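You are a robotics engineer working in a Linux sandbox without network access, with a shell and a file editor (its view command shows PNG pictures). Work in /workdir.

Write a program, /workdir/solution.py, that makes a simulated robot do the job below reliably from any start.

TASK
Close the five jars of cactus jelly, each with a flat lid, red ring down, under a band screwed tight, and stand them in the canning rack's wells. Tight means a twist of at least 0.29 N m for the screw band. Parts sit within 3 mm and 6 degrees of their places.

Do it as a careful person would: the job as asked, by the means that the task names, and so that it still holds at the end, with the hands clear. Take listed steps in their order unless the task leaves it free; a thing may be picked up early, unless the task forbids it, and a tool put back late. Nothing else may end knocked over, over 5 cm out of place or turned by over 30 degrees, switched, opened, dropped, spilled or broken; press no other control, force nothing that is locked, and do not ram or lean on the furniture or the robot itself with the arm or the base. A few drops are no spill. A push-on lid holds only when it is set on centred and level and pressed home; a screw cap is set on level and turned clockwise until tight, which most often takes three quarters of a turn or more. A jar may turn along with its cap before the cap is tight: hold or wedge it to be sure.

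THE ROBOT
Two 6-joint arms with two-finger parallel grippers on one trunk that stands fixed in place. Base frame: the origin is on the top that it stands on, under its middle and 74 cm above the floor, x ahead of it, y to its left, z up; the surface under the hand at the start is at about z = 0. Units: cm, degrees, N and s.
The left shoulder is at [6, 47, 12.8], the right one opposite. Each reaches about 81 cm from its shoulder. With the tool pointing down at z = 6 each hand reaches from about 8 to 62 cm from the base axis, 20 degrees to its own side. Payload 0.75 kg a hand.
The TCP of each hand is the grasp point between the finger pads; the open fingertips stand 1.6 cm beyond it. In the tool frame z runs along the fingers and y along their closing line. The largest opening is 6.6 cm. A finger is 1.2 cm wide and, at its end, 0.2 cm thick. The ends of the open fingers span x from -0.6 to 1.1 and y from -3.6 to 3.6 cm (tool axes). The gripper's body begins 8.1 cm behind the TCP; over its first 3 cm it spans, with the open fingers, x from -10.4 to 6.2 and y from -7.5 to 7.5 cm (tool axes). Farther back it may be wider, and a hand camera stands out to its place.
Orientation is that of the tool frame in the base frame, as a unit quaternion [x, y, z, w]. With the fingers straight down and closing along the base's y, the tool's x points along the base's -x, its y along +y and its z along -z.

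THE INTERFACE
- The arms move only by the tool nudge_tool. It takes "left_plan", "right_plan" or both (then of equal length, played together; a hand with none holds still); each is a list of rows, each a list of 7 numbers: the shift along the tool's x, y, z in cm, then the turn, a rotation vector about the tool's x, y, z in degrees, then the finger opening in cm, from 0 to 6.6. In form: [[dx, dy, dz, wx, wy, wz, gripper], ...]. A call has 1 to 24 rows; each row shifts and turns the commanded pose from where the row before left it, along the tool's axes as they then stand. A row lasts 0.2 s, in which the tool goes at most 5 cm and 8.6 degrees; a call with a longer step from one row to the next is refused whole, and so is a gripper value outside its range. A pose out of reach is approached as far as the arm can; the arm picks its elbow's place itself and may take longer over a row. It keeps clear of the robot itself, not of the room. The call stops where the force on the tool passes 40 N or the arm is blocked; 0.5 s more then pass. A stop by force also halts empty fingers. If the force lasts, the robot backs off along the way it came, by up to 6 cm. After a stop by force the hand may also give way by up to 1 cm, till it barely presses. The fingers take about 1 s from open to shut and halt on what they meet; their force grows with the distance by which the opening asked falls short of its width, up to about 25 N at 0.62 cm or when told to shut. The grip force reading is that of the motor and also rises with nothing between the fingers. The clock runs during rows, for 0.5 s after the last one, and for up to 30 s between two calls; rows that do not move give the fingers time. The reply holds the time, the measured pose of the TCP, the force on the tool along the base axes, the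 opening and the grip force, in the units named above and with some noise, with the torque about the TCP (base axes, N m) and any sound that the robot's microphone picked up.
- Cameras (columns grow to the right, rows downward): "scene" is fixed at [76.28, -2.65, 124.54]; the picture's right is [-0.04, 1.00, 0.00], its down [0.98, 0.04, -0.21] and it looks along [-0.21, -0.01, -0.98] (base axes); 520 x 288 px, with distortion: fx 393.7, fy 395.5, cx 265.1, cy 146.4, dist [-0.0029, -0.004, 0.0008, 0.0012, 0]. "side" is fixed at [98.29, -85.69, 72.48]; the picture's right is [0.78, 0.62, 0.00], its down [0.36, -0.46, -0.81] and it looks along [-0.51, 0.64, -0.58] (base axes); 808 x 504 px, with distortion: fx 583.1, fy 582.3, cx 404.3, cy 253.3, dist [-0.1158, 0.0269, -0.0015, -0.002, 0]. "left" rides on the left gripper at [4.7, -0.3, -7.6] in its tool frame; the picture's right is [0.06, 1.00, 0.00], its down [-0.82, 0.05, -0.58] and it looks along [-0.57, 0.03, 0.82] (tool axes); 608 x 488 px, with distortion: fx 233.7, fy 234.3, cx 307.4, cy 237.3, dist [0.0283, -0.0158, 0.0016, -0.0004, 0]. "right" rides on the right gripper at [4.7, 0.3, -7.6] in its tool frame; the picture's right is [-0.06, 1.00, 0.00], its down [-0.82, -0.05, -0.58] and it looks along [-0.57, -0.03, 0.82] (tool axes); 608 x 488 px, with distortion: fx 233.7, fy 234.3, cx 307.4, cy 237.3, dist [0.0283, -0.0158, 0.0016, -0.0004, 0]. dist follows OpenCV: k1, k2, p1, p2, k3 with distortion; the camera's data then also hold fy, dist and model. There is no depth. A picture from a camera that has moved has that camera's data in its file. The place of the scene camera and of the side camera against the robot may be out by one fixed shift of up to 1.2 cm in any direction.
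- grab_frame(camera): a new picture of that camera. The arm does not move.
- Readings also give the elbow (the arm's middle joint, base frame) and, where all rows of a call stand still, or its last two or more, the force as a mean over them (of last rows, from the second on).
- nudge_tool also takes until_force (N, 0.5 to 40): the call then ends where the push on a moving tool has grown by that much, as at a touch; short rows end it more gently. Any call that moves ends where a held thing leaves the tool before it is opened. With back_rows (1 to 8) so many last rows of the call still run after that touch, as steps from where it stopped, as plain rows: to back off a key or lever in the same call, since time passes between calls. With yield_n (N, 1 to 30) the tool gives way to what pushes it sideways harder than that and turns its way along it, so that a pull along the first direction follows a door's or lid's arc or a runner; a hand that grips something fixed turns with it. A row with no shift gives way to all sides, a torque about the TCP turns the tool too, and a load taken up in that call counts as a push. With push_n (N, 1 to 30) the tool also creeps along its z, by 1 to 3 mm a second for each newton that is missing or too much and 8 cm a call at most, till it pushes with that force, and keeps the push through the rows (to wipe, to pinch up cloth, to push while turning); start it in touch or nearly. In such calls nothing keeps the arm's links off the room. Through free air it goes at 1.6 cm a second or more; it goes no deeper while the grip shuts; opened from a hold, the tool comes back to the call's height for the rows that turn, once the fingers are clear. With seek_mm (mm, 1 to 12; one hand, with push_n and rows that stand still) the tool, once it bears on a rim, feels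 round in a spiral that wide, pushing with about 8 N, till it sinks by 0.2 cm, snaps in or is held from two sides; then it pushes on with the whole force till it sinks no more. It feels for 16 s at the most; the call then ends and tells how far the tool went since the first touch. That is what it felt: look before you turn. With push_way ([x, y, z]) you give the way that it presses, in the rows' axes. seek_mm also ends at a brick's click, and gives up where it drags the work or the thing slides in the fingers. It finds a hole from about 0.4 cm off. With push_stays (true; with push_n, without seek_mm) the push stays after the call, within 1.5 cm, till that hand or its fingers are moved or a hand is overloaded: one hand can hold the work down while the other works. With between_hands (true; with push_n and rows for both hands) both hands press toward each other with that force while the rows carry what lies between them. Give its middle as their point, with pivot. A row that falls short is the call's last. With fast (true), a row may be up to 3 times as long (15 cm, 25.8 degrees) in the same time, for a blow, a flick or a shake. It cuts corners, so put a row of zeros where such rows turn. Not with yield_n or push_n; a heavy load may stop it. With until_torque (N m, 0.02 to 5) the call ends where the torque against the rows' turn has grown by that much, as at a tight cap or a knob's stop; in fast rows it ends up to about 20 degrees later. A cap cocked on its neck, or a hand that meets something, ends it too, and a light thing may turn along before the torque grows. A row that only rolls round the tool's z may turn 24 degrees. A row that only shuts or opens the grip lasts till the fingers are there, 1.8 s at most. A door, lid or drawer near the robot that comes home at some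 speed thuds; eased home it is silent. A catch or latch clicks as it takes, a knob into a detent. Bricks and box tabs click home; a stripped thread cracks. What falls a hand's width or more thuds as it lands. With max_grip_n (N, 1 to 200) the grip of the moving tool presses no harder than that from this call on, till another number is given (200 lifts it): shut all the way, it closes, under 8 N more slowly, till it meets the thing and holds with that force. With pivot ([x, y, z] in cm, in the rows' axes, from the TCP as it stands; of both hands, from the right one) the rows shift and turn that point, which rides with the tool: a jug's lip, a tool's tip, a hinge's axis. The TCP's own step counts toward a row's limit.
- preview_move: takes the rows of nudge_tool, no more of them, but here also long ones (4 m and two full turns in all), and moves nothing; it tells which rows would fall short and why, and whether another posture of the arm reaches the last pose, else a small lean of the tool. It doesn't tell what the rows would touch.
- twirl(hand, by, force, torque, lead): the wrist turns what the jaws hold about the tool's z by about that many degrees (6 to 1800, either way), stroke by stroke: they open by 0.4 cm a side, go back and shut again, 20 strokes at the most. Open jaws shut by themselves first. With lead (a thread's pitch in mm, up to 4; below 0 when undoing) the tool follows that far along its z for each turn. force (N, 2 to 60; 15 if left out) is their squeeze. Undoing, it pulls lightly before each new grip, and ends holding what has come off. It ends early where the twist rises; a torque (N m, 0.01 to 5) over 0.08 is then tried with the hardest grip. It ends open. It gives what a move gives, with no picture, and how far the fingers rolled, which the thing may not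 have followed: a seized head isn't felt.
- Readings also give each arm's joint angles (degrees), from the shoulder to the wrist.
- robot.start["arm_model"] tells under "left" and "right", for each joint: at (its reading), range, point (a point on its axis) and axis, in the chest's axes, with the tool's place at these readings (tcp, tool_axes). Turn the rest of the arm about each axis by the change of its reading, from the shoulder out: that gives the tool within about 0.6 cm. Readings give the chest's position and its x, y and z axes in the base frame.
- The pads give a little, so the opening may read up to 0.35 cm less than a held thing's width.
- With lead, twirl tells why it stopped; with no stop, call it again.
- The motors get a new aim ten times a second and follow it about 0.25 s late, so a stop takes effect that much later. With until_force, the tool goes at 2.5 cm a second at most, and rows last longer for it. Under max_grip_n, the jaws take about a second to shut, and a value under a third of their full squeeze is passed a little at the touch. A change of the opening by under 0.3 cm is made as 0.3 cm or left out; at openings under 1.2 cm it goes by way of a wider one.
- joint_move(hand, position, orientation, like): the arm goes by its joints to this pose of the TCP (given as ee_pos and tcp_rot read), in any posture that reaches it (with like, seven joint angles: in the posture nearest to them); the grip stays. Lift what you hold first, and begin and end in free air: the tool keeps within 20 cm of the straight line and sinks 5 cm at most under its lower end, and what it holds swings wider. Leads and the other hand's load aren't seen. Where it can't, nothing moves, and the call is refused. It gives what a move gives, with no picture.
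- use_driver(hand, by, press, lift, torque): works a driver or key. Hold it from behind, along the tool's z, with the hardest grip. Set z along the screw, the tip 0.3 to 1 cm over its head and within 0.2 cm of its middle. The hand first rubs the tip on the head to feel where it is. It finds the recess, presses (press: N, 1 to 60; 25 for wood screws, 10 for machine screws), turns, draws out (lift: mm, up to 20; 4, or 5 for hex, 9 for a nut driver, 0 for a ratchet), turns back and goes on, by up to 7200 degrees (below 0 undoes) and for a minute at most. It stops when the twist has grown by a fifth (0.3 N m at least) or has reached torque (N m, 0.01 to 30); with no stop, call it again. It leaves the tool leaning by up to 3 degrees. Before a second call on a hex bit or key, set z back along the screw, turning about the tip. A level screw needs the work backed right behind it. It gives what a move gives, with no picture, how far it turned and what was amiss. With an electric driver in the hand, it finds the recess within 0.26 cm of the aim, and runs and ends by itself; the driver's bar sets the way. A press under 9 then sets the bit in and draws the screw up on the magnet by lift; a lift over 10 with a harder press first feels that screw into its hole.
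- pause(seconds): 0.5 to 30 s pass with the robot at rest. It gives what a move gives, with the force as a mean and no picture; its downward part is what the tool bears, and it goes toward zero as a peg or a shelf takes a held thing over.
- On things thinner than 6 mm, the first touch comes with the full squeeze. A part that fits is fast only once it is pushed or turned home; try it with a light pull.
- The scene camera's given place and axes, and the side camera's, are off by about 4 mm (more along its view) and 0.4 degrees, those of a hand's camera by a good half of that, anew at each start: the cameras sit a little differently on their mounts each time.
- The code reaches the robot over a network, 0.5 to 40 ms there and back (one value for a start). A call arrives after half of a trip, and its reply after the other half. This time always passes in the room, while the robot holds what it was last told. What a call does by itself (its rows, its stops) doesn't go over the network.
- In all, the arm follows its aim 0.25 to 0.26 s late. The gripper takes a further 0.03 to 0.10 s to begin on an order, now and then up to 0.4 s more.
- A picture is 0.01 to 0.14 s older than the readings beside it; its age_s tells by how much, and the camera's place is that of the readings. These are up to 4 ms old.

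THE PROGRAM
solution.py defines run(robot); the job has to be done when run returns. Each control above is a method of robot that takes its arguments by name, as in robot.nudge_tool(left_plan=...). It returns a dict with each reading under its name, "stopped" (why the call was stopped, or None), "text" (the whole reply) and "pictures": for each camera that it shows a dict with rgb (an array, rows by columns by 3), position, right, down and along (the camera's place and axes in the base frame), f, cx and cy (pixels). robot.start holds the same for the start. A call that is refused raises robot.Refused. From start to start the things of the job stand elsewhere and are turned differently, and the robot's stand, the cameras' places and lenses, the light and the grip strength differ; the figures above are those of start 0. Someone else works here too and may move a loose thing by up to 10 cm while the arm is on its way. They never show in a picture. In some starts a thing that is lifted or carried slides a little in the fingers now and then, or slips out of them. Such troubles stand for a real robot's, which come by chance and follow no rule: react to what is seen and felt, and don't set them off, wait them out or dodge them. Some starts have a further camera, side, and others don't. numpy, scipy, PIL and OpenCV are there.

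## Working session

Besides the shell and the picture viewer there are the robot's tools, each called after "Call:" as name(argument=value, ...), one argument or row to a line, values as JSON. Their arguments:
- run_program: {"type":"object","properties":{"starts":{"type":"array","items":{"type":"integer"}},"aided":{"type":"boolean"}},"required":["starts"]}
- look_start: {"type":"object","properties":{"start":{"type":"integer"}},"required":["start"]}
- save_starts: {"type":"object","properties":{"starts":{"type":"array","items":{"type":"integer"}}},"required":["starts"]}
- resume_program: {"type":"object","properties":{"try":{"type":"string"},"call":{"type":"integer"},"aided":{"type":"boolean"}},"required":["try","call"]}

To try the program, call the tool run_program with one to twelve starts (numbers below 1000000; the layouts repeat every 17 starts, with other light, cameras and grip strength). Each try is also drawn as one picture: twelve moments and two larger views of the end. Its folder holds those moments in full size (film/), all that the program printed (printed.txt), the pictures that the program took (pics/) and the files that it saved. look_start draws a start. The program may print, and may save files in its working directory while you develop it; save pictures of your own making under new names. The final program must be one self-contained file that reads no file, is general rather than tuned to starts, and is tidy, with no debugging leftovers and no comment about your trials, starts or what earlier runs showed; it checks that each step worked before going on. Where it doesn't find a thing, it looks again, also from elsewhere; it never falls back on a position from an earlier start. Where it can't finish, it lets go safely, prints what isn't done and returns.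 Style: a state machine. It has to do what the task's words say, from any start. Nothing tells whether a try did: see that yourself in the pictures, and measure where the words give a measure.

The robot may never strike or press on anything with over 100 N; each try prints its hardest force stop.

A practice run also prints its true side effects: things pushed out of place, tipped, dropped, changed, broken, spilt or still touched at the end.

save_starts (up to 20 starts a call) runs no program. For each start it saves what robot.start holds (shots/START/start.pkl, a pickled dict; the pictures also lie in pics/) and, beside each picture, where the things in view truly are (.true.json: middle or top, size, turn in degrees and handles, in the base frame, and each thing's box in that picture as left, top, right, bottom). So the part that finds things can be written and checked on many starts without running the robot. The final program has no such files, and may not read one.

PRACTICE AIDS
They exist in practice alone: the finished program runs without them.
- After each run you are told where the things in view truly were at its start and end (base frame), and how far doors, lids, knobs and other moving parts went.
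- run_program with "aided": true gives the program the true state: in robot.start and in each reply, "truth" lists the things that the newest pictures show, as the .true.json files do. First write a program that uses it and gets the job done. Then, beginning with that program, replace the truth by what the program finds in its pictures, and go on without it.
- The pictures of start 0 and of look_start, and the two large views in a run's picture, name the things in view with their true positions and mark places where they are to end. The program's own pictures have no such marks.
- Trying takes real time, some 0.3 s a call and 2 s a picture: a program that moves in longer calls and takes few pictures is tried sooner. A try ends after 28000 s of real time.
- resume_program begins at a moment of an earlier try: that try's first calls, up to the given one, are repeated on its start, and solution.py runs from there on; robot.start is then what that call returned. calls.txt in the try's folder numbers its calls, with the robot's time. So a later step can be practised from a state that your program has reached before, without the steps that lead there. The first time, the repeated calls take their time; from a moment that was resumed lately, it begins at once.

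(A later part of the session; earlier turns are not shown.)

```bash
cd /workdir; sed -n 700,1030p src/f_job.py
```

```text
    def push_clear(self, jar):
        """A fallen jar that leaves the fingers no room is pushed to where there is more.

        It is never pushed toward the brink, nor among the rack's rings, where it would drag the rack along."""
        options = [(False, 0.0, None, None, None)]
        for push in pushes_on(self.room.floor, jar):
            after = push.outcome(self.room.floor)
            if self.room.overhang(after) > self.room.overhang(jar) or apart(after.middle, self.room.rack.origin) < RACK_RADIUS:
                continue
            gain = self.gain_by(push)
            for arm in self.arms:
                with arm.unladen(0.0):
                    for grip in push.grips(arm.facing(jar.middle)):
                        beside = arm.room_at(arm.posture(PAD, jar.centre + grip.stops[1], grip.r))
                        gap = min(self.room_for(arm, jar, grip), beside + 0.4, 1.0)
                        options.append((gap > 0, gain + 0.3 * gap, arm, grip, push))
            log("push", push.way, push.along, push.step, "gain %.2f" % gain, max((option[:2] for option in options if option[4] is push)))  # DEV
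        has_room, _, arm, grip, push = max(options, key=lambda option: option[:2])
        if not has_room or len(self.pushed_from) >= MOST_PUSHES:
            self.lose(jar)
            raise Trouble("no hand has room at the fallen jar")
        if arm.held:
            return self.put_aside
        self.make_way_for(arm).fingers(0.0)
        above, *sweep = jar.centre + grip.stops
        arm.travel(PAD, above, grip.r, exact=0.2)
        self.pushed_from.append(jar)
        self.lose(jar)
        for at, step in zip(sweep, (0.6, 0.2, 0.15, 0.6)):
            arm.put(PAD, at, step=step, learn=step > 0.2)
            log("pushed", arm.hand, arm.pose[0] + arm.pose[1] @ PAD - at, arm.read("contact_force"))  # DEV
        self.lose(push.outcome(self.room.floor))
        return self.check_mat

    def check_mat(self):
        """The mat and the board lie loose, and a jar that is pushed against one of them may shift it."""
        before = self.room.mat
        self.room.refit(self.open_scene())
        if self.room.mat is not before:
            self.station = self.best_station()
        return self.find_work

    def raise_by_neck(self, arm, jar):
        """The jar is held lightly and swivels as its neck is raised. Then it is gripped hard and lifted."""
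        self.make_way_for(arm).open()
        grip = self.best_grip(arm, [jar], mouth_grips)[1]
        arm.travel(WAIST, jar.centre - 3.5 * jar.normal * jar.lean / 90 - 7.5 * grip.r[:, 2], grip.r, exact=0.15)
        jar = self.examine_lying(arm.look(), jar, 1.0)
        grip = self.best_grip(arm, [jar], mouth_grips)[1]
        above, *stops, lifted = jar.centre + grip.stops + self.change / 60 * grip.r[:, 1]
        log("grip", to_vector(grip.r @ attitude(bearing(jar.normal)).T), self.room_for(arm, jar, grip))  # DEV
        arm.put(WAIST, above, grip.r, step=1.0)
        for at, exact in zip(stops, (0.06, 0.08, None, None)):
            arm.put(WAIST, at, step=0.35, exact=exact)
            log("at", arm.pose[0] + arm.pose[1] @ WAIST - at, arm.read("contact_force"), arm.q)  # DEV
        self.lose(jar)
        if arm.fingers(5.0, force=SWIVEL_SQUEEZE) < 5.8:
            raise Trouble("the fingers have missed the jar's neck")
        self.room.forget(self.work)
        for at in stops[4:]:
            arm.put(WAIST, at, step=0.4, learn=False)
            log("w", arm.width, arm.read("finger_force"), arm.pose[0] + arm.pose[1] @ WAIST - at)  # DEV
        arm.fingers(4.5)
        axis = attitude(0.0, RAISED_SLANT)[2]
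        arm.hold(Part("jar", WAIST + size(grip.offset) * axis, axis).moved(*arm.pose), JAR_WEIGHT)
        arm.put(WAIST, lifted, step=0.5, learn=False)
        self.check_hold(arm)
        return partial(self.bring_jar, arm, True)

    def take_by_body(self, arm, jar):
        """The fingertips feel for the floor, since they must pass as low as they can and yet not rub on it."""
        self.make_way_for(arm).open()
        grip = self.best_grip(arm, [jar], partial(body_grips, self.room.floor), enough=0.5)[1]
        log("grip", to_vector(attitude(bearing(jar.normal)).T @ grip.r), (grip.stops[0] - grip.offset) @ jar.normal, self.room_for(arm, jar, grip))  # DEV
        arm.travel(BLADE, jar.centre + grip.stops[0], grip.r, exact=0.12)
        before, jar = jar, self.examine_lying(arm.look(), jar, 1.0)
        spin = swing(before.normal, jar.normal)
        behind, *slide = jar.centre + np.array(grip.stops[1:]) @ spin.T
        self.lose(jar)
        arm.put(BLADE, behind + 1.5 * UP, spin @ grip.r, step=0.7, exact=0.08)
        arm.put(BLADE, behind - 0.6 * UP, step=0.25, learn=False)
        lift = max((arm.pose[0] + arm.pose[1] @ BLADE - behind)[2] + 0.33, 0.1) * UP
        log("lift", lift, arm.read("contact_force"))  # DEV
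        for at, exact in zip(slide, (0.06, 0.1, None, 0.15)):
            arm.put(BLADE, at + lift, step=0.3, exact=exact)
            log("at", (arm.pose[0] + arm.pose[1] @ BLADE - at - lift) @ turn(UP, bearing(jar.normal)), arm.read("contact_force"))  # DEV
            tell(self, "    ", jar, True)  # DEV
        if arm.fingers(5.0) < 5.9:
            raise Trouble("the fingers have missed the lying jar")
        tell(self, "gripped", jar, True); log("w", arm.width)  # DEV
        self.room.forget(self.work)
        arm.hold(Part("closed jar" if self.work.strokes else "jar", jar.centre + lift, jar.normal), JAR_WEIGHT)
        arm.held.centre -= EY * arm.held.centre[1]
        arm.shift(3 * UP, step=0.6)
        tell(self, "lifted", arm.carried, True)  # DEV
        self.check_hold(arm)
        return partial(self.bring_jar, arm)

    def upend(self, arm, spot):
        """Sets a jar that is held across the fingers on the edge of its foot, and lets it swivel upright round that edge.

        The wider the fingers then stand, the nearer it is to their tips, and the farther they must go on before they rise."""
        def grips(_):
            for pitch, off in itertools.product((62, 56, 50), YAWS):
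                grip = Grip(held.centre - depth * held.normal, -depth * UP, attitude(arm.facing(spot) + off, pitch))
                edge, slant = 3.0 * grip.ahead - height * UP, angle_between(grip.r @ held.normal, UP)
                arc = [edge + turn(grip.r[:, 1], slant * k / 3) @ (grip.offset - edge) for k in (3, 2, 1, 0)]
                grip.stops = [arc[0] + 2.5 * UP, *arc, arc[-1] + 1.8 * (grip.ahead + UP), arc[-1] + 2.7 * grip.ahead + 8.4 * UP]
                yield grip

        held, height = arm.held, BULK[arm.held.kind][1]
        jar, depth = Part(held.kind, spot + height * UP), (held.centre - BLADE) @ held.normal
        with arm.unladen():
            grip = self.best_grip(arm, [jar], grips)[1]
        above, *arc = jar.centre + grip.stops[:-2]
        arm.travel(grip.point, above, grip.r, exact=0.2)
        tell(self, "slanted", arm.carried, True); log("w", arm.width, "lean", arm.carried.lean)  # DEV
        arm.put(grip.point, arc[0] - 0.3 * UP, step=0.35, learn=False)
        arm.load = 0.0
        arm.fingers(5.0, force=SWIVEL_SQUEEZE)
        for at in arc[1:]:
            arm.put(grip.point, at - 0.2 * UP, step=0.3, learn=False)
            log("swivel", arm.pose[0] + arm.pose[1] @ grip.point - at, arm.read("contact_force"), arm.width, arm.read("finger_force"))  # DEV
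            tell(self, "swivel", jar, True)  # DEV
        (p, r), deeper = arm.pose, 1.8 + np.clip(5 * (arm.width - 6.32), 0.0, 1.3)
        arm.let_go()
        tell(self, "let go", jar, True)  # DEV
        arm.put(grip.point, p + r @ grip.point + deeper * grip.ahead + 1.8 * UP, step=0.4, learn=False)
        tell(self, "off it", jar, True)  # DEV
        arm.shift(0.9 * grip.ahead + 6.6 * UP, step=0.6)
        tell(self, "upright", jar, True)  # DEV
        self.check_release(arm, held, JAR_WEIGHT, spot)

    def take_jar(self):
        arm = self.make_way_for(self.right)
        rooms = {pitch: min(self.room_to_deliver(arm, self.station, pitch), BERTH) for pitch in (45, 40, 50, 55, 60)}
        pitches = sorted(rooms, key=lambda pitch: -rooms[pitch])[:3]

        def grips(jar):
            return [grip for pitch in pitches for grip in neck_grips(arm.facing(jar.centre) + self.change, pitch)]

        arm.open()
        jar = self.best_grip(arm, self.waiting_jars(), grips)[0]
        shot = arm.view(jar.centre, 18, 22, yaw=self.change)
        self.notice(shot, ("jar",))
        jar, grip = self.best_grip(arm, [self.examine(shot, self.room.at(jar))], grips)
        arm.travel(WAIST, jar.centre - 2 * grip.ahead + 4 * UP, grip.r, exact=0.15)
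        jar = self.examine(arm.look(), jar, 1.2)
        arm.put(WAIST, jar.centre + 1.7 * UP, step=0.7, exact=0.06)
        arm.put(WAIST, jar.centre + 0.3 * UP, step=0.35, exact=0.1)
        arm.put(WAIST, jar.centre + grip.offset, step=0.3)
        log("at", arm.pose[0] + arm.pose[1] @ WAIST - jar.centre - grip.offset, arm.read("contact_force"))  # DEV
        if arm.fingers(5.0) < 5.8:
            raise Trouble("the fingers have missed the jar's neck")
        self.room.forget(jar)
        self.work = Work(jar.centre)
        arm.hold(Part("jar", jar.centre), JAR_WEIGHT)
        arm.shift(3 * UP, step=1.0)
        self.check_hold(arm)
        return partial(self.bring_jar, arm)

    def bring_jar(self, arm, back=False):
        """Stands a jar on the station, or back on the board where the right hand can't take it there."""
        across, self.pushed_from = arm.held.normal[2] > -0.2, []
        back = arm is self.right and (back or across or self.work.strokes)
        spot = self.free_spot(arm) if back else self.station
        if across:
            self.upend(arm, spot)
        else:
            self.set_down(arm, spot)
        if not back and not self.work.strokes:
            self.setbacks = 0
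        return self.next_step

    # ------------------------------------------------------------ closing it

    def inspect_station(self):
        """Sees how far the jar in work has got, and whether the last part sits right."""
        arm, jar = self.make_way_for(self.left), self.work
        if not arm.held:
            arm.open()
        top, shot = self.top_of_work(arm)
        off = apart(top.centre, jar.centre)
        if off > 3 or top.kind == "jar" and top.lean > 7:
            self.place_work(top.centre, lost=top.lean > 7)
            return self.next_step
        rise = top.centre[2] - jar.centre[2]
        if KINDS.index(top.kind) > KINDS.index(jar.top):
            self.setbacks = 0
        jar.top, held = top.kind, arm.held and arm.held.kind
        if top.kind == "jar":
            rim = self.room.floor(top.centre) + JAR_HEIGHT
            jar.centre = top.centre if abs(top.centre[2] - rim) < 0.4 and top.lean < 3 else locate(
                shot, "jar", on_plane(shot, top.centre, rim), UP, 0.6, 0.3, 2.0).centre
            return {None: self.take_lid, "lid": self.set_lid}.get(held, self.put_aside)
        if top.kind == "lid":
            if rise < 0.3 and off < 0.8:
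                jar.centre, off = at_height(top.centre, jar.centre[2]), 0.0
            if off < 0.3 and top.lean < 4:
                return {None: self.take_band, "band": self.set_band}.get(held, self.put_aside)
            return self.put_aside if held else partial(self.nudge_lid if off > 0.3 and self.setbacks < 3 else self.take_lid, top)
        if held:
            return self.put_aside
        bare = colour_shares(shot, top.centre, top.normal, [0.6, 1.4, 2.1])[0] > 0.15
        if not jar.strokes and (bare or top.lean > 6 or off > 0.8):
            return partial(self.take_band, top)
        jar.centre = at_height(top.centre, jar.centre[2])
        if rise > 0.75:
            jar.tight, jar.twists = False, []
        return self.inspect_closed_jar if jar.tight else partial(self.tighten, top)

    def choose(self, kind, part, grips):
        """The given part, or else the loose one nearest to the station, and a grip on it."""
        self.make_way_for(self.left).open()
        if part is None and not self.loose(kind):
            self.search(self.left)
        parts = [part] if part else sorted(self.loose(kind), key=lambda part: apart(part.centre, self.station))
        return self.best_grip(self.left, parts, grips, self.under(part))

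    def under(self, part):
        """The jar that a part lies on, if any."""
        return [self.work] if part and self.work and apart(part.centre, self.work.centre) < 4 else []

    def recheck(self, part, reach=2.5):
        """Looks at a lid or band from where the hand is. One that lies on the jar is not a loose part."""
        shot = self.left.look()
        if self.under(part):
            found = locate_tilted(shot, locate(shot, part.kind, part.centre, part.normal, 1.2, 0.8, 8.0))
            return found if seen_well(found) else part
        return self.examine(shot, part, reach)

    def take_lid(self, lid=None):
        def grips(lid):
            """A lid that lies askew is best taken along the way that it has strayed on the jar, or that it slopes on the mat."""
            normal, height = lid.normal if lid.lean > 4 else UP, lid.centre[2] - self.room.floor(lid.centre)
            yaw = arm.facing(lid.centre)
            if self.under(lid):
                yield from itertools.islice(lid_grips(yaw + wrap(2 * (bearing(self.work.centre - lid.centre) - yaw)) / 2, normal, 0.8), 4)
            elif lid.lean > 9:
                yaw += np.clip(wrap(2 * (bearing(normal) - yaw)) / 2, -55, 55)
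                height = max(height - np.sin(lid.lean * RADIAN) - 0.25, 0.85)
            yield from lid_grips(yaw + self.change, normal, 0.36 if self.under(lid) or height < 0.85 else height)

        arm = self.left
        lid, grip = self.choose("lid", lid, grips)
        for _ in range(2):
            arm.travel(HEEL, lid.centre + 3.2 * UP, grip.r)
            lid = self.recheck(lid)
            grip = self.best_grip(arm, [lid], grips, self.under(lid))[1]
            if size(to_vector(grip.r @ arm.aim[1].T)) < 30:
                break
        at, beyond_it = lid.centre + grip.offset, 1.7 * unit(cross(grip.r[:, 1], lid.normal))
        beyond_it[2] = max(beyond_it[2], 0.0)
        arm.put(HEEL, at + beyond_it + 1.6 * UP, grip.r, step=1.0, exact=0.1)
        flat = lid.centre[2] - self.room.floor(lid.centre) < 0.85
        arm.put(HEEL, at + beyond_it, step=0.5, exact=None if flat else 0.1, learn=not flat)
        arm.put(HEEL, at, step=0.4, learn=not flat)
        lag = (arm.pose[0] + arm.pose[1] @ HEEL - at) @ unit(beyond_it)
        if flat and lag > 0.2:
            log("flat", arm.pose[0] + arm.pose[1] @ HEEL - at, arm.read("contact_force"))  # DEV
            arm.shift(-lag * unit(beyond_it), step=0.3, learn=False)
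        log("at", arm.pose[0] + arm.pose[1] @ HEEL - at, arm.read("contact_force"))  # DEV
        self.room.forget(lid)
        arm.hold(lid)
        if not 6.0 < arm.fingers(5.6, force=LID_SQUEEZE) < 6.4:
            log("w", arm.width)  # DEV
            self.leave(arm)
            raise Trouble("the fingers have missed the lid")
        arm.shift(3 * UP, step=1.0)
        if 1.2 < lid.centre[2] - self.room.floor(lid.centre) < 2.2:
            self.room.learn(Part("puck", lid.foot))
        self.check_hold(arm)
        return self.set_lid if self.work else self.next_step

    def nudge_lid(self, lid):
        """A lid that overhangs the rim is pushed toward the middle with the shut fingertips, till it drops into its seat."""
        def nudges(lid):
            for way, pitch in itertools.product((inward, -inward), (0, 10)):
                grip = Grip(PAD, jar.centre - lid.centre - 0.45 * UP, attitude(bearing(way), pitch - 10 * (way is not inward)))
                tips = box((TIP_FRONT, TIP_BACK), (0, 0), (TIP_Z, TIP_Z)) - PAD
                home, out = 3.4 + (tips @ grip.r.T @ inward).max(), apart(lid.centre, jar.centre) + 0.8
                grip.stops = [grip.offset - (home + off) * inward + up * UP for off, up in ((out, 3), (out, 0), (0, 0), (1, 0), (1, 4))]
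                yield grip

        arm, jar, inward = self.left, self.work, unit(at_height(self.work.centre - lid.centre, 0))
        arm.fingers(0.0)
        grip = self.best_grip(arm, [lid], nudges, [jar])[1]
        above, *push = lid.centre + grip.stops
        arm.travel(PAD, above, grip.r, exact=0.1)
        for at, step, exact in zip(push, (0.6, 0.15, 0.4, 0.8), (0.08, 0.1, None, None)):
            arm.put(PAD, at, step=step, exact=exact)
            log("nudge", arm.pose[0] + arm.pose[1] @ PAD - at, arm.read("contact_force"))  # DEV
        self.setbacks += 1
        return self.inspect_station

    def over_jar(self, kind):
        """Brings the held part over the jar, and measures both; the jar shows a top of this kind."""
        arm, top = self.left, self.work.centre
        r = self.carrying_attitude(arm, top)
        ahead = 1.5 if kind == "lid" else 5.0 - 0.115 * angle_between(r[:, 2], -UP)
        arm.travel(arm.held.centre, top + 4.2 * UP + ahead * cross(r[:, 1], UP), r, exact=0.2)
        expected = top + (kind == "lid") * LID_RISE * UP
        found = locate(self.check_hold(arm), kind, expected, UP, 1.0, 0.4, 2.0)
        log("under it", found.centre - top, "q %.2f %.2f" % (found.quality, found.shown))  # DEV
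        if found.quality < 0.42 or found.shown < 0.12 or abs(found.centre[2] - expected[2]) > 0.35:
            raise Trouble("the jar is not where it was")
        self.work.centre = at_height(found.centre, top[2])

    def lower_on_jar(self, height, above, beside=0.0):
        """Levels the held part a little above the jar, and lowers it till its top is this much higher than the rim."""
        arm, top = self.left, self.work.centre + beside + height * UP
        arm.put(arm.held.centre, top + (above + 0.5) * UP, levelled(arm.aim[1], arm.held), step=0.8)
        arm.put(arm.held.centre, top + above * UP, step=0.25, exact=0.05)
        log("above", arm.carried.centre - top - above * UP)  # DEV
        arm.put(arm.held.centre, top, step=0.3, learn=False)
        log("lowered", arm.carried.centre - top, arm.read("contact_force"))  # DEV

    def set_lid(self):
        arm = self.left
        self.over_jar("jar")
        self.lower_on_jar(LID_RISE + 0.1, 1.4)
        self.leave(arm)
        return self.inspect_station

    def take_band(self, band=None, then=None):
        def grips(band):
            return band_grips(arm.facing(band.centre) + self.change, band.normal)

        arm = self.left
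        band, grip = self.choose("band", band, grips)
        arm.travel(PAD, band.centre + 4.5 * UP + 0.5 * grip.ahead, grip.r)
```

```bash
cd /workdir; sed -n 1030,1360p src/f_job.py
```

```text
        arm.travel(PAD, band.centre + 4.5 * UP + 0.5 * grip.ahead, grip.r)
        band = self.recheck(band)
        arm.opening = 2.6
        grip = self.best_grip(arm, [band], grips, self.under(band))[1]
        arm.travel(PAD, band.centre + grip.offset + 2 * band.normal, grip.r, (band, *self.under(band)), exact=0.12)
        arm.put(PAD, band.centre + grip.offset, step=0.6, exact=0.08)
        if not 0.4 < arm.fingers(0.0) < 1.3:
            log("w", arm.width)  # DEV
            raise Trouble("the fingers have missed the band's wall")
        self.room.forget(band)
        arm.hold(band)
        arm.shift(3 * UP, step=1.0)
        self.check_hold(arm)
        return then or (self.inspect_station if self.under(band) else self.set_band)

    def set_band(self):
        """A band fits the lid closely. Where its wall comes to rest on the lid, it is lifted and tried a little to one side."""
        arm = self.left
        for beside in (0 * UP, 0 * UP, *0.13 * spokes(UP, 3)):
            self.over_jar("lid")
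            self.lower_on_jar(BAND_RISE, 0.8, beside)
            self.check_hold(arm)
            log("set", beside, arm.carried.centre - self.work.centre, "%.1f" % arm.carried.lean, arm.read("contact_force"))  # DEV
            if arm.carried.foot[2] + 3.45 * np.sin(arm.carried.lean * RADIAN) < self.work.centre[2] + LID_RISE - 0.22:
                self.leave(arm)
                return self.inspect_station
            arm.shift(1.6 * UP, step=0.5, learn=False)
        raise Trouble("the band catches on the lid")

    def tighten(self, band):
        """One stroke of the wrist. Where the fingertips have slid on a band that is down, they take a firmer hold."""
        jar = self.work
        if jar.strokes >= MOST_STROKES:
            jar.tight, self.slack_bands = True, self.slack_bands + 1
            return self.inspect_closed_jar
        down = jar.strokes > 0 and band.centre[2] - jar.centre[2] < 0.65
        jar.wedged = down and not jar.wedged and (len(jar.twists) > 2 or jar.strokes > 3)
        stroke = (WedgedStroke if jar.wedged else Stroke)(self.left, band, jar, self.feel, 15 if down else 30)
        stroke.press()
        stroke.turn()
        stroke.lift()
        log("twists" + " wedged" * int(jar.wedged), np.array(jar.twists), self.feel.free_twist, self.feel.offset)  # DEV
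        jar.tight = twist_of(jar.twists) > TIGHT + 0.03
        if jar.tight:
            print(f"Band {len(self.stowed) + 1} has taken a twist of {twist_of(jar.twists):.2f} N m.")
        return self.inspect_station

    # ------------------------------------------------------------ standing it in the rack

    def take_closed_jar(self, well, arm, pitch):
        self.tried.append((well, arm, pitch))
        self.make_way_for(arm).open()
        self.check_rack(arm, well)
        jar = self.work.closed
        grip = self.best_grip(arm, [jar], lambda jar: root_grips(arm.facing(jar.centre), pitch), (self.work, self.room.rack))[1]
        self.lift_closed_jar(arm, grip, pitch)
        return partial(self.stow, arm, well, pitch)

    def right_closed_jar(self):
        """A closed jar that leans is taken along its own axis, from whichever side has room, and stood up."""
        jar, stops = self.work.closed, ((0.0, 0.0), (0.0, 5.0), (-6.0, 10.0))
        ways = [(arm, grip, pitch) for arm, pitch, yaw in itertools.product(self.arms, (44, 32, 54), range(0, 360, 72))
                for grip in root_grips(yaw, pitch, jar.normal, stops)]
        rooms = [min(self.room_for(arm, jar, grip, [self.work]), BERTH) - 0.3 * self.tried.count((arm, pitch)) for arm, grip, pitch in ways]
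        arm, grip, pitch = ways[int(np.argmax(rooms))]
        log("askew", arm.hand, pitch, grip.r[:, 2], max(rooms))  # DEV
        if max(rooms) < -0.4:
            self.room.forget(self.work)
            return partial(self.push_clear, self.room.learn(Part("lying closed jar", jar.centre, jar.normal)))
        self.tried.append((arm, pitch))
        self.make_way_for(arm).open()
        self.lift_closed_jar(arm, grip, pitch)
        return partial(self.bring_jar, arm)

    def lift_closed_jar(self, arm, grip, pitch):
        jar = self.work.closed
        up, clear = jar.normal, max(jar.normal @ grip.r @ (ROOT - PAD), 0.0)
        for back, rise, reach, spare in ((6.0, 5.0, 2.0, []), (0.07 * (pitch - 30), max(2.5, 0.15 * pitch - 6.8), 0.8, [self.work])):
            arm.travel(ROOT, jar.centre - back * grip.ahead + (clear + rise) * up, grip.r, spare, exact=0.15)
            band = locate(arm.look(), "band", jar.centre, up, reach, 0.4 * reach, 2.0)
            log("closed", band.centre - jar.centre, "q %.2f %.2f" % (band.quality, band.shown))  # DEV
            if not seen_well(band, 0.28 if spare and size(band.centre - jar.centre) < 0.45 else 0.4):
                raise Trouble("the closed jar is not where it was")
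            jar.centre = band.centre
        arm.put(ROOT, jar.centre + (clear + 0.3) * up, step=0.7, exact=0.06)
        arm.put(ROOT, jar.centre + 0.3 * up, step=0.35, exact=0.1)
        arm.put(ROOT, jar.centre + grip.offset, step=0.3)
        log("at", arm.pose[0] + arm.pose[1] @ ROOT - jar.centre - grip.offset, arm.read("contact_force"))  # DEV
        if size(arm.pose[0] + arm.pose[1] @ ROOT - jar.centre - grip.offset) > 0.7:
            raise Trouble("the fingers do not get round the closed jar")
        if not 5.9 < arm.fingers(5.0) < 6.5:
            log("w", arm.width)  # DEV
            raise Trouble("the fingers have missed the closed jar")
        self.room.forget(self.work)
        arm.hold(jar, JAR_WEIGHT)
        arm.held.centre -= EY * arm.held.centre[1]
        arm.shift(4.2 * unit(up + UP), step=0.6)

    def check_rack(self, arm, well):
        """Measures the rack from where the hand will come to this well; if it has been moved, finds it again."""
        room, free = self.room, [k for k in range(WELLS) if k not in self.stowed]
        for distance, pitch, yaw in ((19, 35, 0), (22, 40, 15), (16, 45, -15)):
            shot = arm.view(wells_of(room.rack)[well], distance, pitch, yaw=yaw + self.change)
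            for jar in (self.work, *self.stowed.values()):
                shot.hide_ahead(jar.outline(), 3)
            wells = wells_in(shot, room.rack, free)
            if well in wells or len(wells) > 2:
                break
        else:
            self.move_rack(find_rack(arm.view(at_height(room.rack.origin, WELL_HEIGHT), 30, 20), room.rack, 11.0))
            raise Trouble("the well is not where it was")
        before = wells_of(room.rack)[well]  # DEV
        self.move_rack(rack_through({k: ring.centre for k, ring in wells.items()},
                                    [ring.quality * (2 if k == well else 1) for k, ring in wells.items()], room.rack))
        log("well", well, wells_of(room.rack)[well], "moved", wells_of(room.rack)[well] - before, well in wells and wells[well].centre - wells_of(room.rack)[well], {k: round(float(w.quality), 2) for k, w in wells.items()})  # DEV

    def move_rack(self, rack):
        self.room.rack = rack
        for well, jar in self.stowed.items():
            jar.centre = self.jar_in(well).centre

    def stow(self, arm, well, pitch):
        """The jar hides its ring from the camera, so the hand feels whether it goes in, and tries beside if not."""
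        ring, foot = wells_of(self.room.rack)[well], arm.held.foot
        with arm.unladen():
            grip = self.best_grip(arm, [self.jar_in(well)], lambda jar: root_grips(arm.facing(ring), pitch), [self.room.rack])[1]
        arm.travel(foot, ring + 3.2 * UP, levelled(grip.r, arm.held), exact=0.25)
        for ahead, aside in ((0.1, 0), (0.6, 0), (-0.35, 0), (0.1, 0.55), (0.1, -0.55), (1.1, 0)):
            beside = ahead * grip.ahead + aside * cross(UP, grip.ahead)
            arm.put(foot, ring + beside + 0.8 * UP, step=0.5, exact=0.07)
            arm.put(foot, ring + beside - 1.5 * UP, step=0.3, learn=False)
            if -0.7 < arm.carried.foot[2] - ring[2] < -0.3:
                arm.shift(-0.7 * UP, step=0.3, learn=False)
            log("probe", beside, "foot", arm.carried.foot - ring, "F", arm.read("contact_force"), arm.width)  # DEV
            if arm.carried.foot[2] < ring[2] - 0.7:
                break
            if arm.carried.foot[2] > ring[2] + 0.5:
                raise Trouble("something is in the way above the ring")
            arm.put(foot, ring + beside + 0.8 * UP, step=0.5, learn=False)
        else:
            raise Trouble("the jar does not go into its ring")
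        spot = at_height(ring + beside + np.clip(arm.carried.foot - ring - beside, -0.2, 0.2), RACK_FLOOR)
        arm.put(foot, spot - 0.2 * UP, step=0.3, learn=False)
        log("down", arm.carried.foot - spot, "F", arm.read("contact_force"))  # DEV
        self.leave(arm, spot)
        return self.inspect_closed_jar

    def inspect_closed_jar(self):
        """Sees where the closed jar stands. Once it is in its well, looks over the station for the next."""
        band = self.top_of_work(self.busy)[0]
        self.work.normal = band.normal if band.lean > 6 else UP
        self.work.centre = band.centre - (CLOSED_HEIGHT - JAR_HEIGHT) * self.work.normal
        if band.lean > 6:
            self.setbacks += 1
            return self.right_closed_jar if self.setbacks <= MOST_SETBACKS else self.finish
        stands_in = next((well for well in range(WELLS) if apart(band.centre, self.jar_in(well).centre) < 1.0
                          and abs(band.centre[2] - self.jar_in(well).centre[2]) < 0.5), None)
        well, arm, pitch = self.plan(self.work.closed, stands_in)[0][1:]
        if well != stands_in:
            return partial(self.take_closed_jar, well, arm, pitch)
        self.stowed[well] = self.room.learn(self.jar_in(well))
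        self.work, self.tried, self.setbacks = None, [], 0
        if len(self.stowed) < WELLS:
            self.notice(self.busy.view(self.station, 26, 20), ("lid", "band"))
        return self.next_step

    # ------------------------------------------------------------ troubles, and the end

    def recover(self, trouble):
        print("Trouble:", trouble)
        self.troubles, self.setbacks = self.troubles + 1, self.setbacks + 1
        if HALT: return None  # DEV
        if self.troubles > MOST_TROUBLES + 3 or self.setbacks > MOST_SETBACKS + 3:
            for arm in self.arms:
                arm.release()
            return self.report
        return self.regroup

    def regroup(self):
        """Gets the hands clear, finds out what they still hold, and picks the job up from there."""
        for arm in self.arms:
            if arm.held and not arm.gripping:
                if arm.held.kind not in ("lid", "band") and self.work:
                    self.place_work(arm.carried.middle, lost=True)
                arm.held, arm.load = None, 0.0
            arm.withdraw()
        given_up = self.troubles > MOST_TROUBLES or self.setbacks > MOST_SETBACKS
        for arm in self.arms:
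            if arm.held and arm.held.kind not in ("lid", "band"):
                self.work = self.work or Work(arm.carried.centre)
                arm.load = JAR_WEIGHT
                return partial(self.bring_jar, arm, self.setbacks > 2)
        if self.left.held and (given_up or self.setbacks > 3):
            return self.put_aside
        if given_up:
            return self.finish
        if self.station is None:
            return self.survey
        return self.next_step if self.work and (self.work.lost or self.work.tight) else self.take_stock

    def take_stock(self):
        if self.work:
            self.work.top = self.top_of_work(self.make_way_for(self.left))[0].kind
        for arm in self.arms:
            self.search(arm)
        return self.next_step

    def finish(self):
        if self.left.held:
            self.put_aside()
        for arm in (self.busy, *self.arms):
            arm.park()
        return self.report

    def report(self):
        undone = WELLS - len(self.stowed)
        print(f"Not done: {undone} of the jars do not stand closed in the rack." if undone else "All jars stand closed in the rack.")
        if self.slack_bands:
            print(f"Not done: {self.slack_bands} of the bands did not reach the twist that counts as tight.")


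class Feel:
    """What turning loose bands has shown: the twist that friction takes, and how far a band's axis is from where it is seen."""

    def __init__(self):
        self.twists, self.offset = [], np.zeros(3)

    @property
    def free_twist(self):
        return np.median(self.twists or 0.15)

    def find_axis(self, misses):
        """Fingertips that stand off a band's middle are carried round its axis. The misses are given by the roll."""
        circle = np.c_[np.ones(len(misses)), np.exp(-1j * RADIAN * np.array(list(misses)))]
        axis = np.linalg.lstsq(circle, np.array(list(misses.values())) @ [1, 1j, 0], rcond=None)[0][0]
        self.offset = np.clip(self.offset + [axis.real, axis.imag, 0], -0.3, 0.3)


class Stroke:
    """Turns a band by friction: the open fingertips press on its flange while the wrist rolls."""

    POINT, OPENING, DEPTH = np.array([0.2, 0.0, TIP_Z]), 6.25, 0.0
    FIRST, LAST, LIGHT, FIRM = -162.0, 160.0, 18.0, 28.0

    def __init__(self, arm, band, jar, feel, stride):
        self.arm, self.jar, self.feel, self.centre, self.yaw = arm, jar, feel, band.centre, arm.facing(band.centre)
        self.roll, self.stride, self.force, self.lopsided = self.FIRST, stride, 0.0, 0.0
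        self.shift, self.tilt, self.miss = np.zeros((3, 3))

    @property
    def going(self):
        """Whether the fingertips are still in their place and the band can do with more."""
        return self.roll < self.LAST and size(self.miss[:2]) < 0.65 and twist_of(self.jar.twists) < TIGHT + 0.08

    def command(self, roll, force):
        arm, r = self.arm, to_matrix(self.tilt) @ attitude(self.yaw, 0.0, roll)
        near = arm.q + np.eye(6)[5] * (self.roll - roll) * np.sign(arm.model.axes[5, 2])
        q = arm.model.solve(self.centre + self.shift - r @ self.POINT, r, near, self.POINT)[0]
        return q + arm.lead(q, np.array([0, 1, 1, 0, 0, 0]) * min(force / 4, 1), force)

    def step(self, by, force):
        """Rolls on, then trims the pose by what is felt. Gives the twist against the roll."""
        arm, count = self.arm, max(2, int(abs(by) / 8) + 1)
        commands = [self.command(self.roll + by * k / count, self.force + (force - self.force) * k / count) for k in range(1, count + 1)]
        arm.send(commands + commands[-1:] * 3)
        self.roll, self.force = self.roll + by, force
        (p, r), torque = arm.pose, arm.read("ft_torque")
        self.miss, self.lopsided = p + r @ self.POINT - self.centre, torque @ r[:, 0]
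        self.tilt += 0.3 * r[:, 0] * self.lopsided
        self.shift = np.r_[self.shift[:2] - 0.3 * self.miss[:2], self.miss[2]]
        log("  roll %4d %2d" % (self.roll, force), "e", self.miss, "F", arm.read("contact_force"), "T", torque @ r, "w %.2f" % arm.width, angles(self))  # DEV
        return -float(torque @ r[:, 2])

    def press(self):
        arm, r = self.arm, attitude(self.yaw, 0.0, self.FIRST)
        arm.travel(self.POINT, self.centre + 3 * UP, r, exact=0.15)
        band = locate(arm.look(), "band", self.centre, UP, 1.0, 0.5, 3.0)
        log("band", band.centre - self.centre, band.quality)  # DEV
        if not seen_well(band):
            raise Trouble("the band is not where it was")
        self.centre = band.centre + self.feel.offset
        arm.fingers(self.OPENING)
        arm.put(self.POINT, self.centre + 0.6 * UP, step=0.8, exact=0.06)
        arm.put(self.POINT, self.centre - self.DEPTH * UP, step=0.2, learn=False)
        self.jar.strokes += 1
        self.step(0, 8.0)
        self.step(0, self.LIGHT)

    def lift(self):
        self.step(0, 0.0)
        self.arm.put(self.POINT, self.centre + 3 * UP, attitude(self.yaw, 0.0, self.roll), step=1.0)

    def turn(self):
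        """Where the band is stiff, the hand goes on in short steps and presses harder."""
        twists, feel, first = self.jar.twists, self.feel, self.jar.strokes == 1
        misses, firm_steps, most = {}, 2 * bool(twists), len(twists) + 10
        while self.going and len(twists) < most:
            twist = self.step(min(10 if firm_steps else self.stride, self.LAST - self.roll), self.FIRM if firm_steps else self.LIGHT)
            firm_steps = max(firm_steps - 1, 0)
            if first and self.roll < self.FIRST + 130:
                feel.twists.append(twist)
            elif twist > feel.free_twist + 0.12:
                twists.append(twist - feel.free_twist)
                firm_steps = 2
            if not twists:
                misses[self.roll] = self.miss
        if first and len(misses) > 4:
            feel.find_axis(misses)


class WedgedStroke(Stroke):
    """The fingertips press on the lid, inside the flange, and are spread against the flange's edge."""

    POINT, OPENING, DEPTH = PAD, 4.6, 0.2

    def turn(self):
        for count in range(10):
            self.step(3, self.FIRM)
            if count and abs(self.lopsided) < 0.35:
                self.arm.fingers(6.0)
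                while self.going and self.roll < self.FIRST + 100 and self.arm.width < 5.3:
                    self.jar.twists.append(self.step(6, self.FIRM) - self.feel.free_twist)
                self.arm.fingers(self.OPENING)
                break


def run(robot):
    job = Job(robot)
    job.run(job.survey)
```

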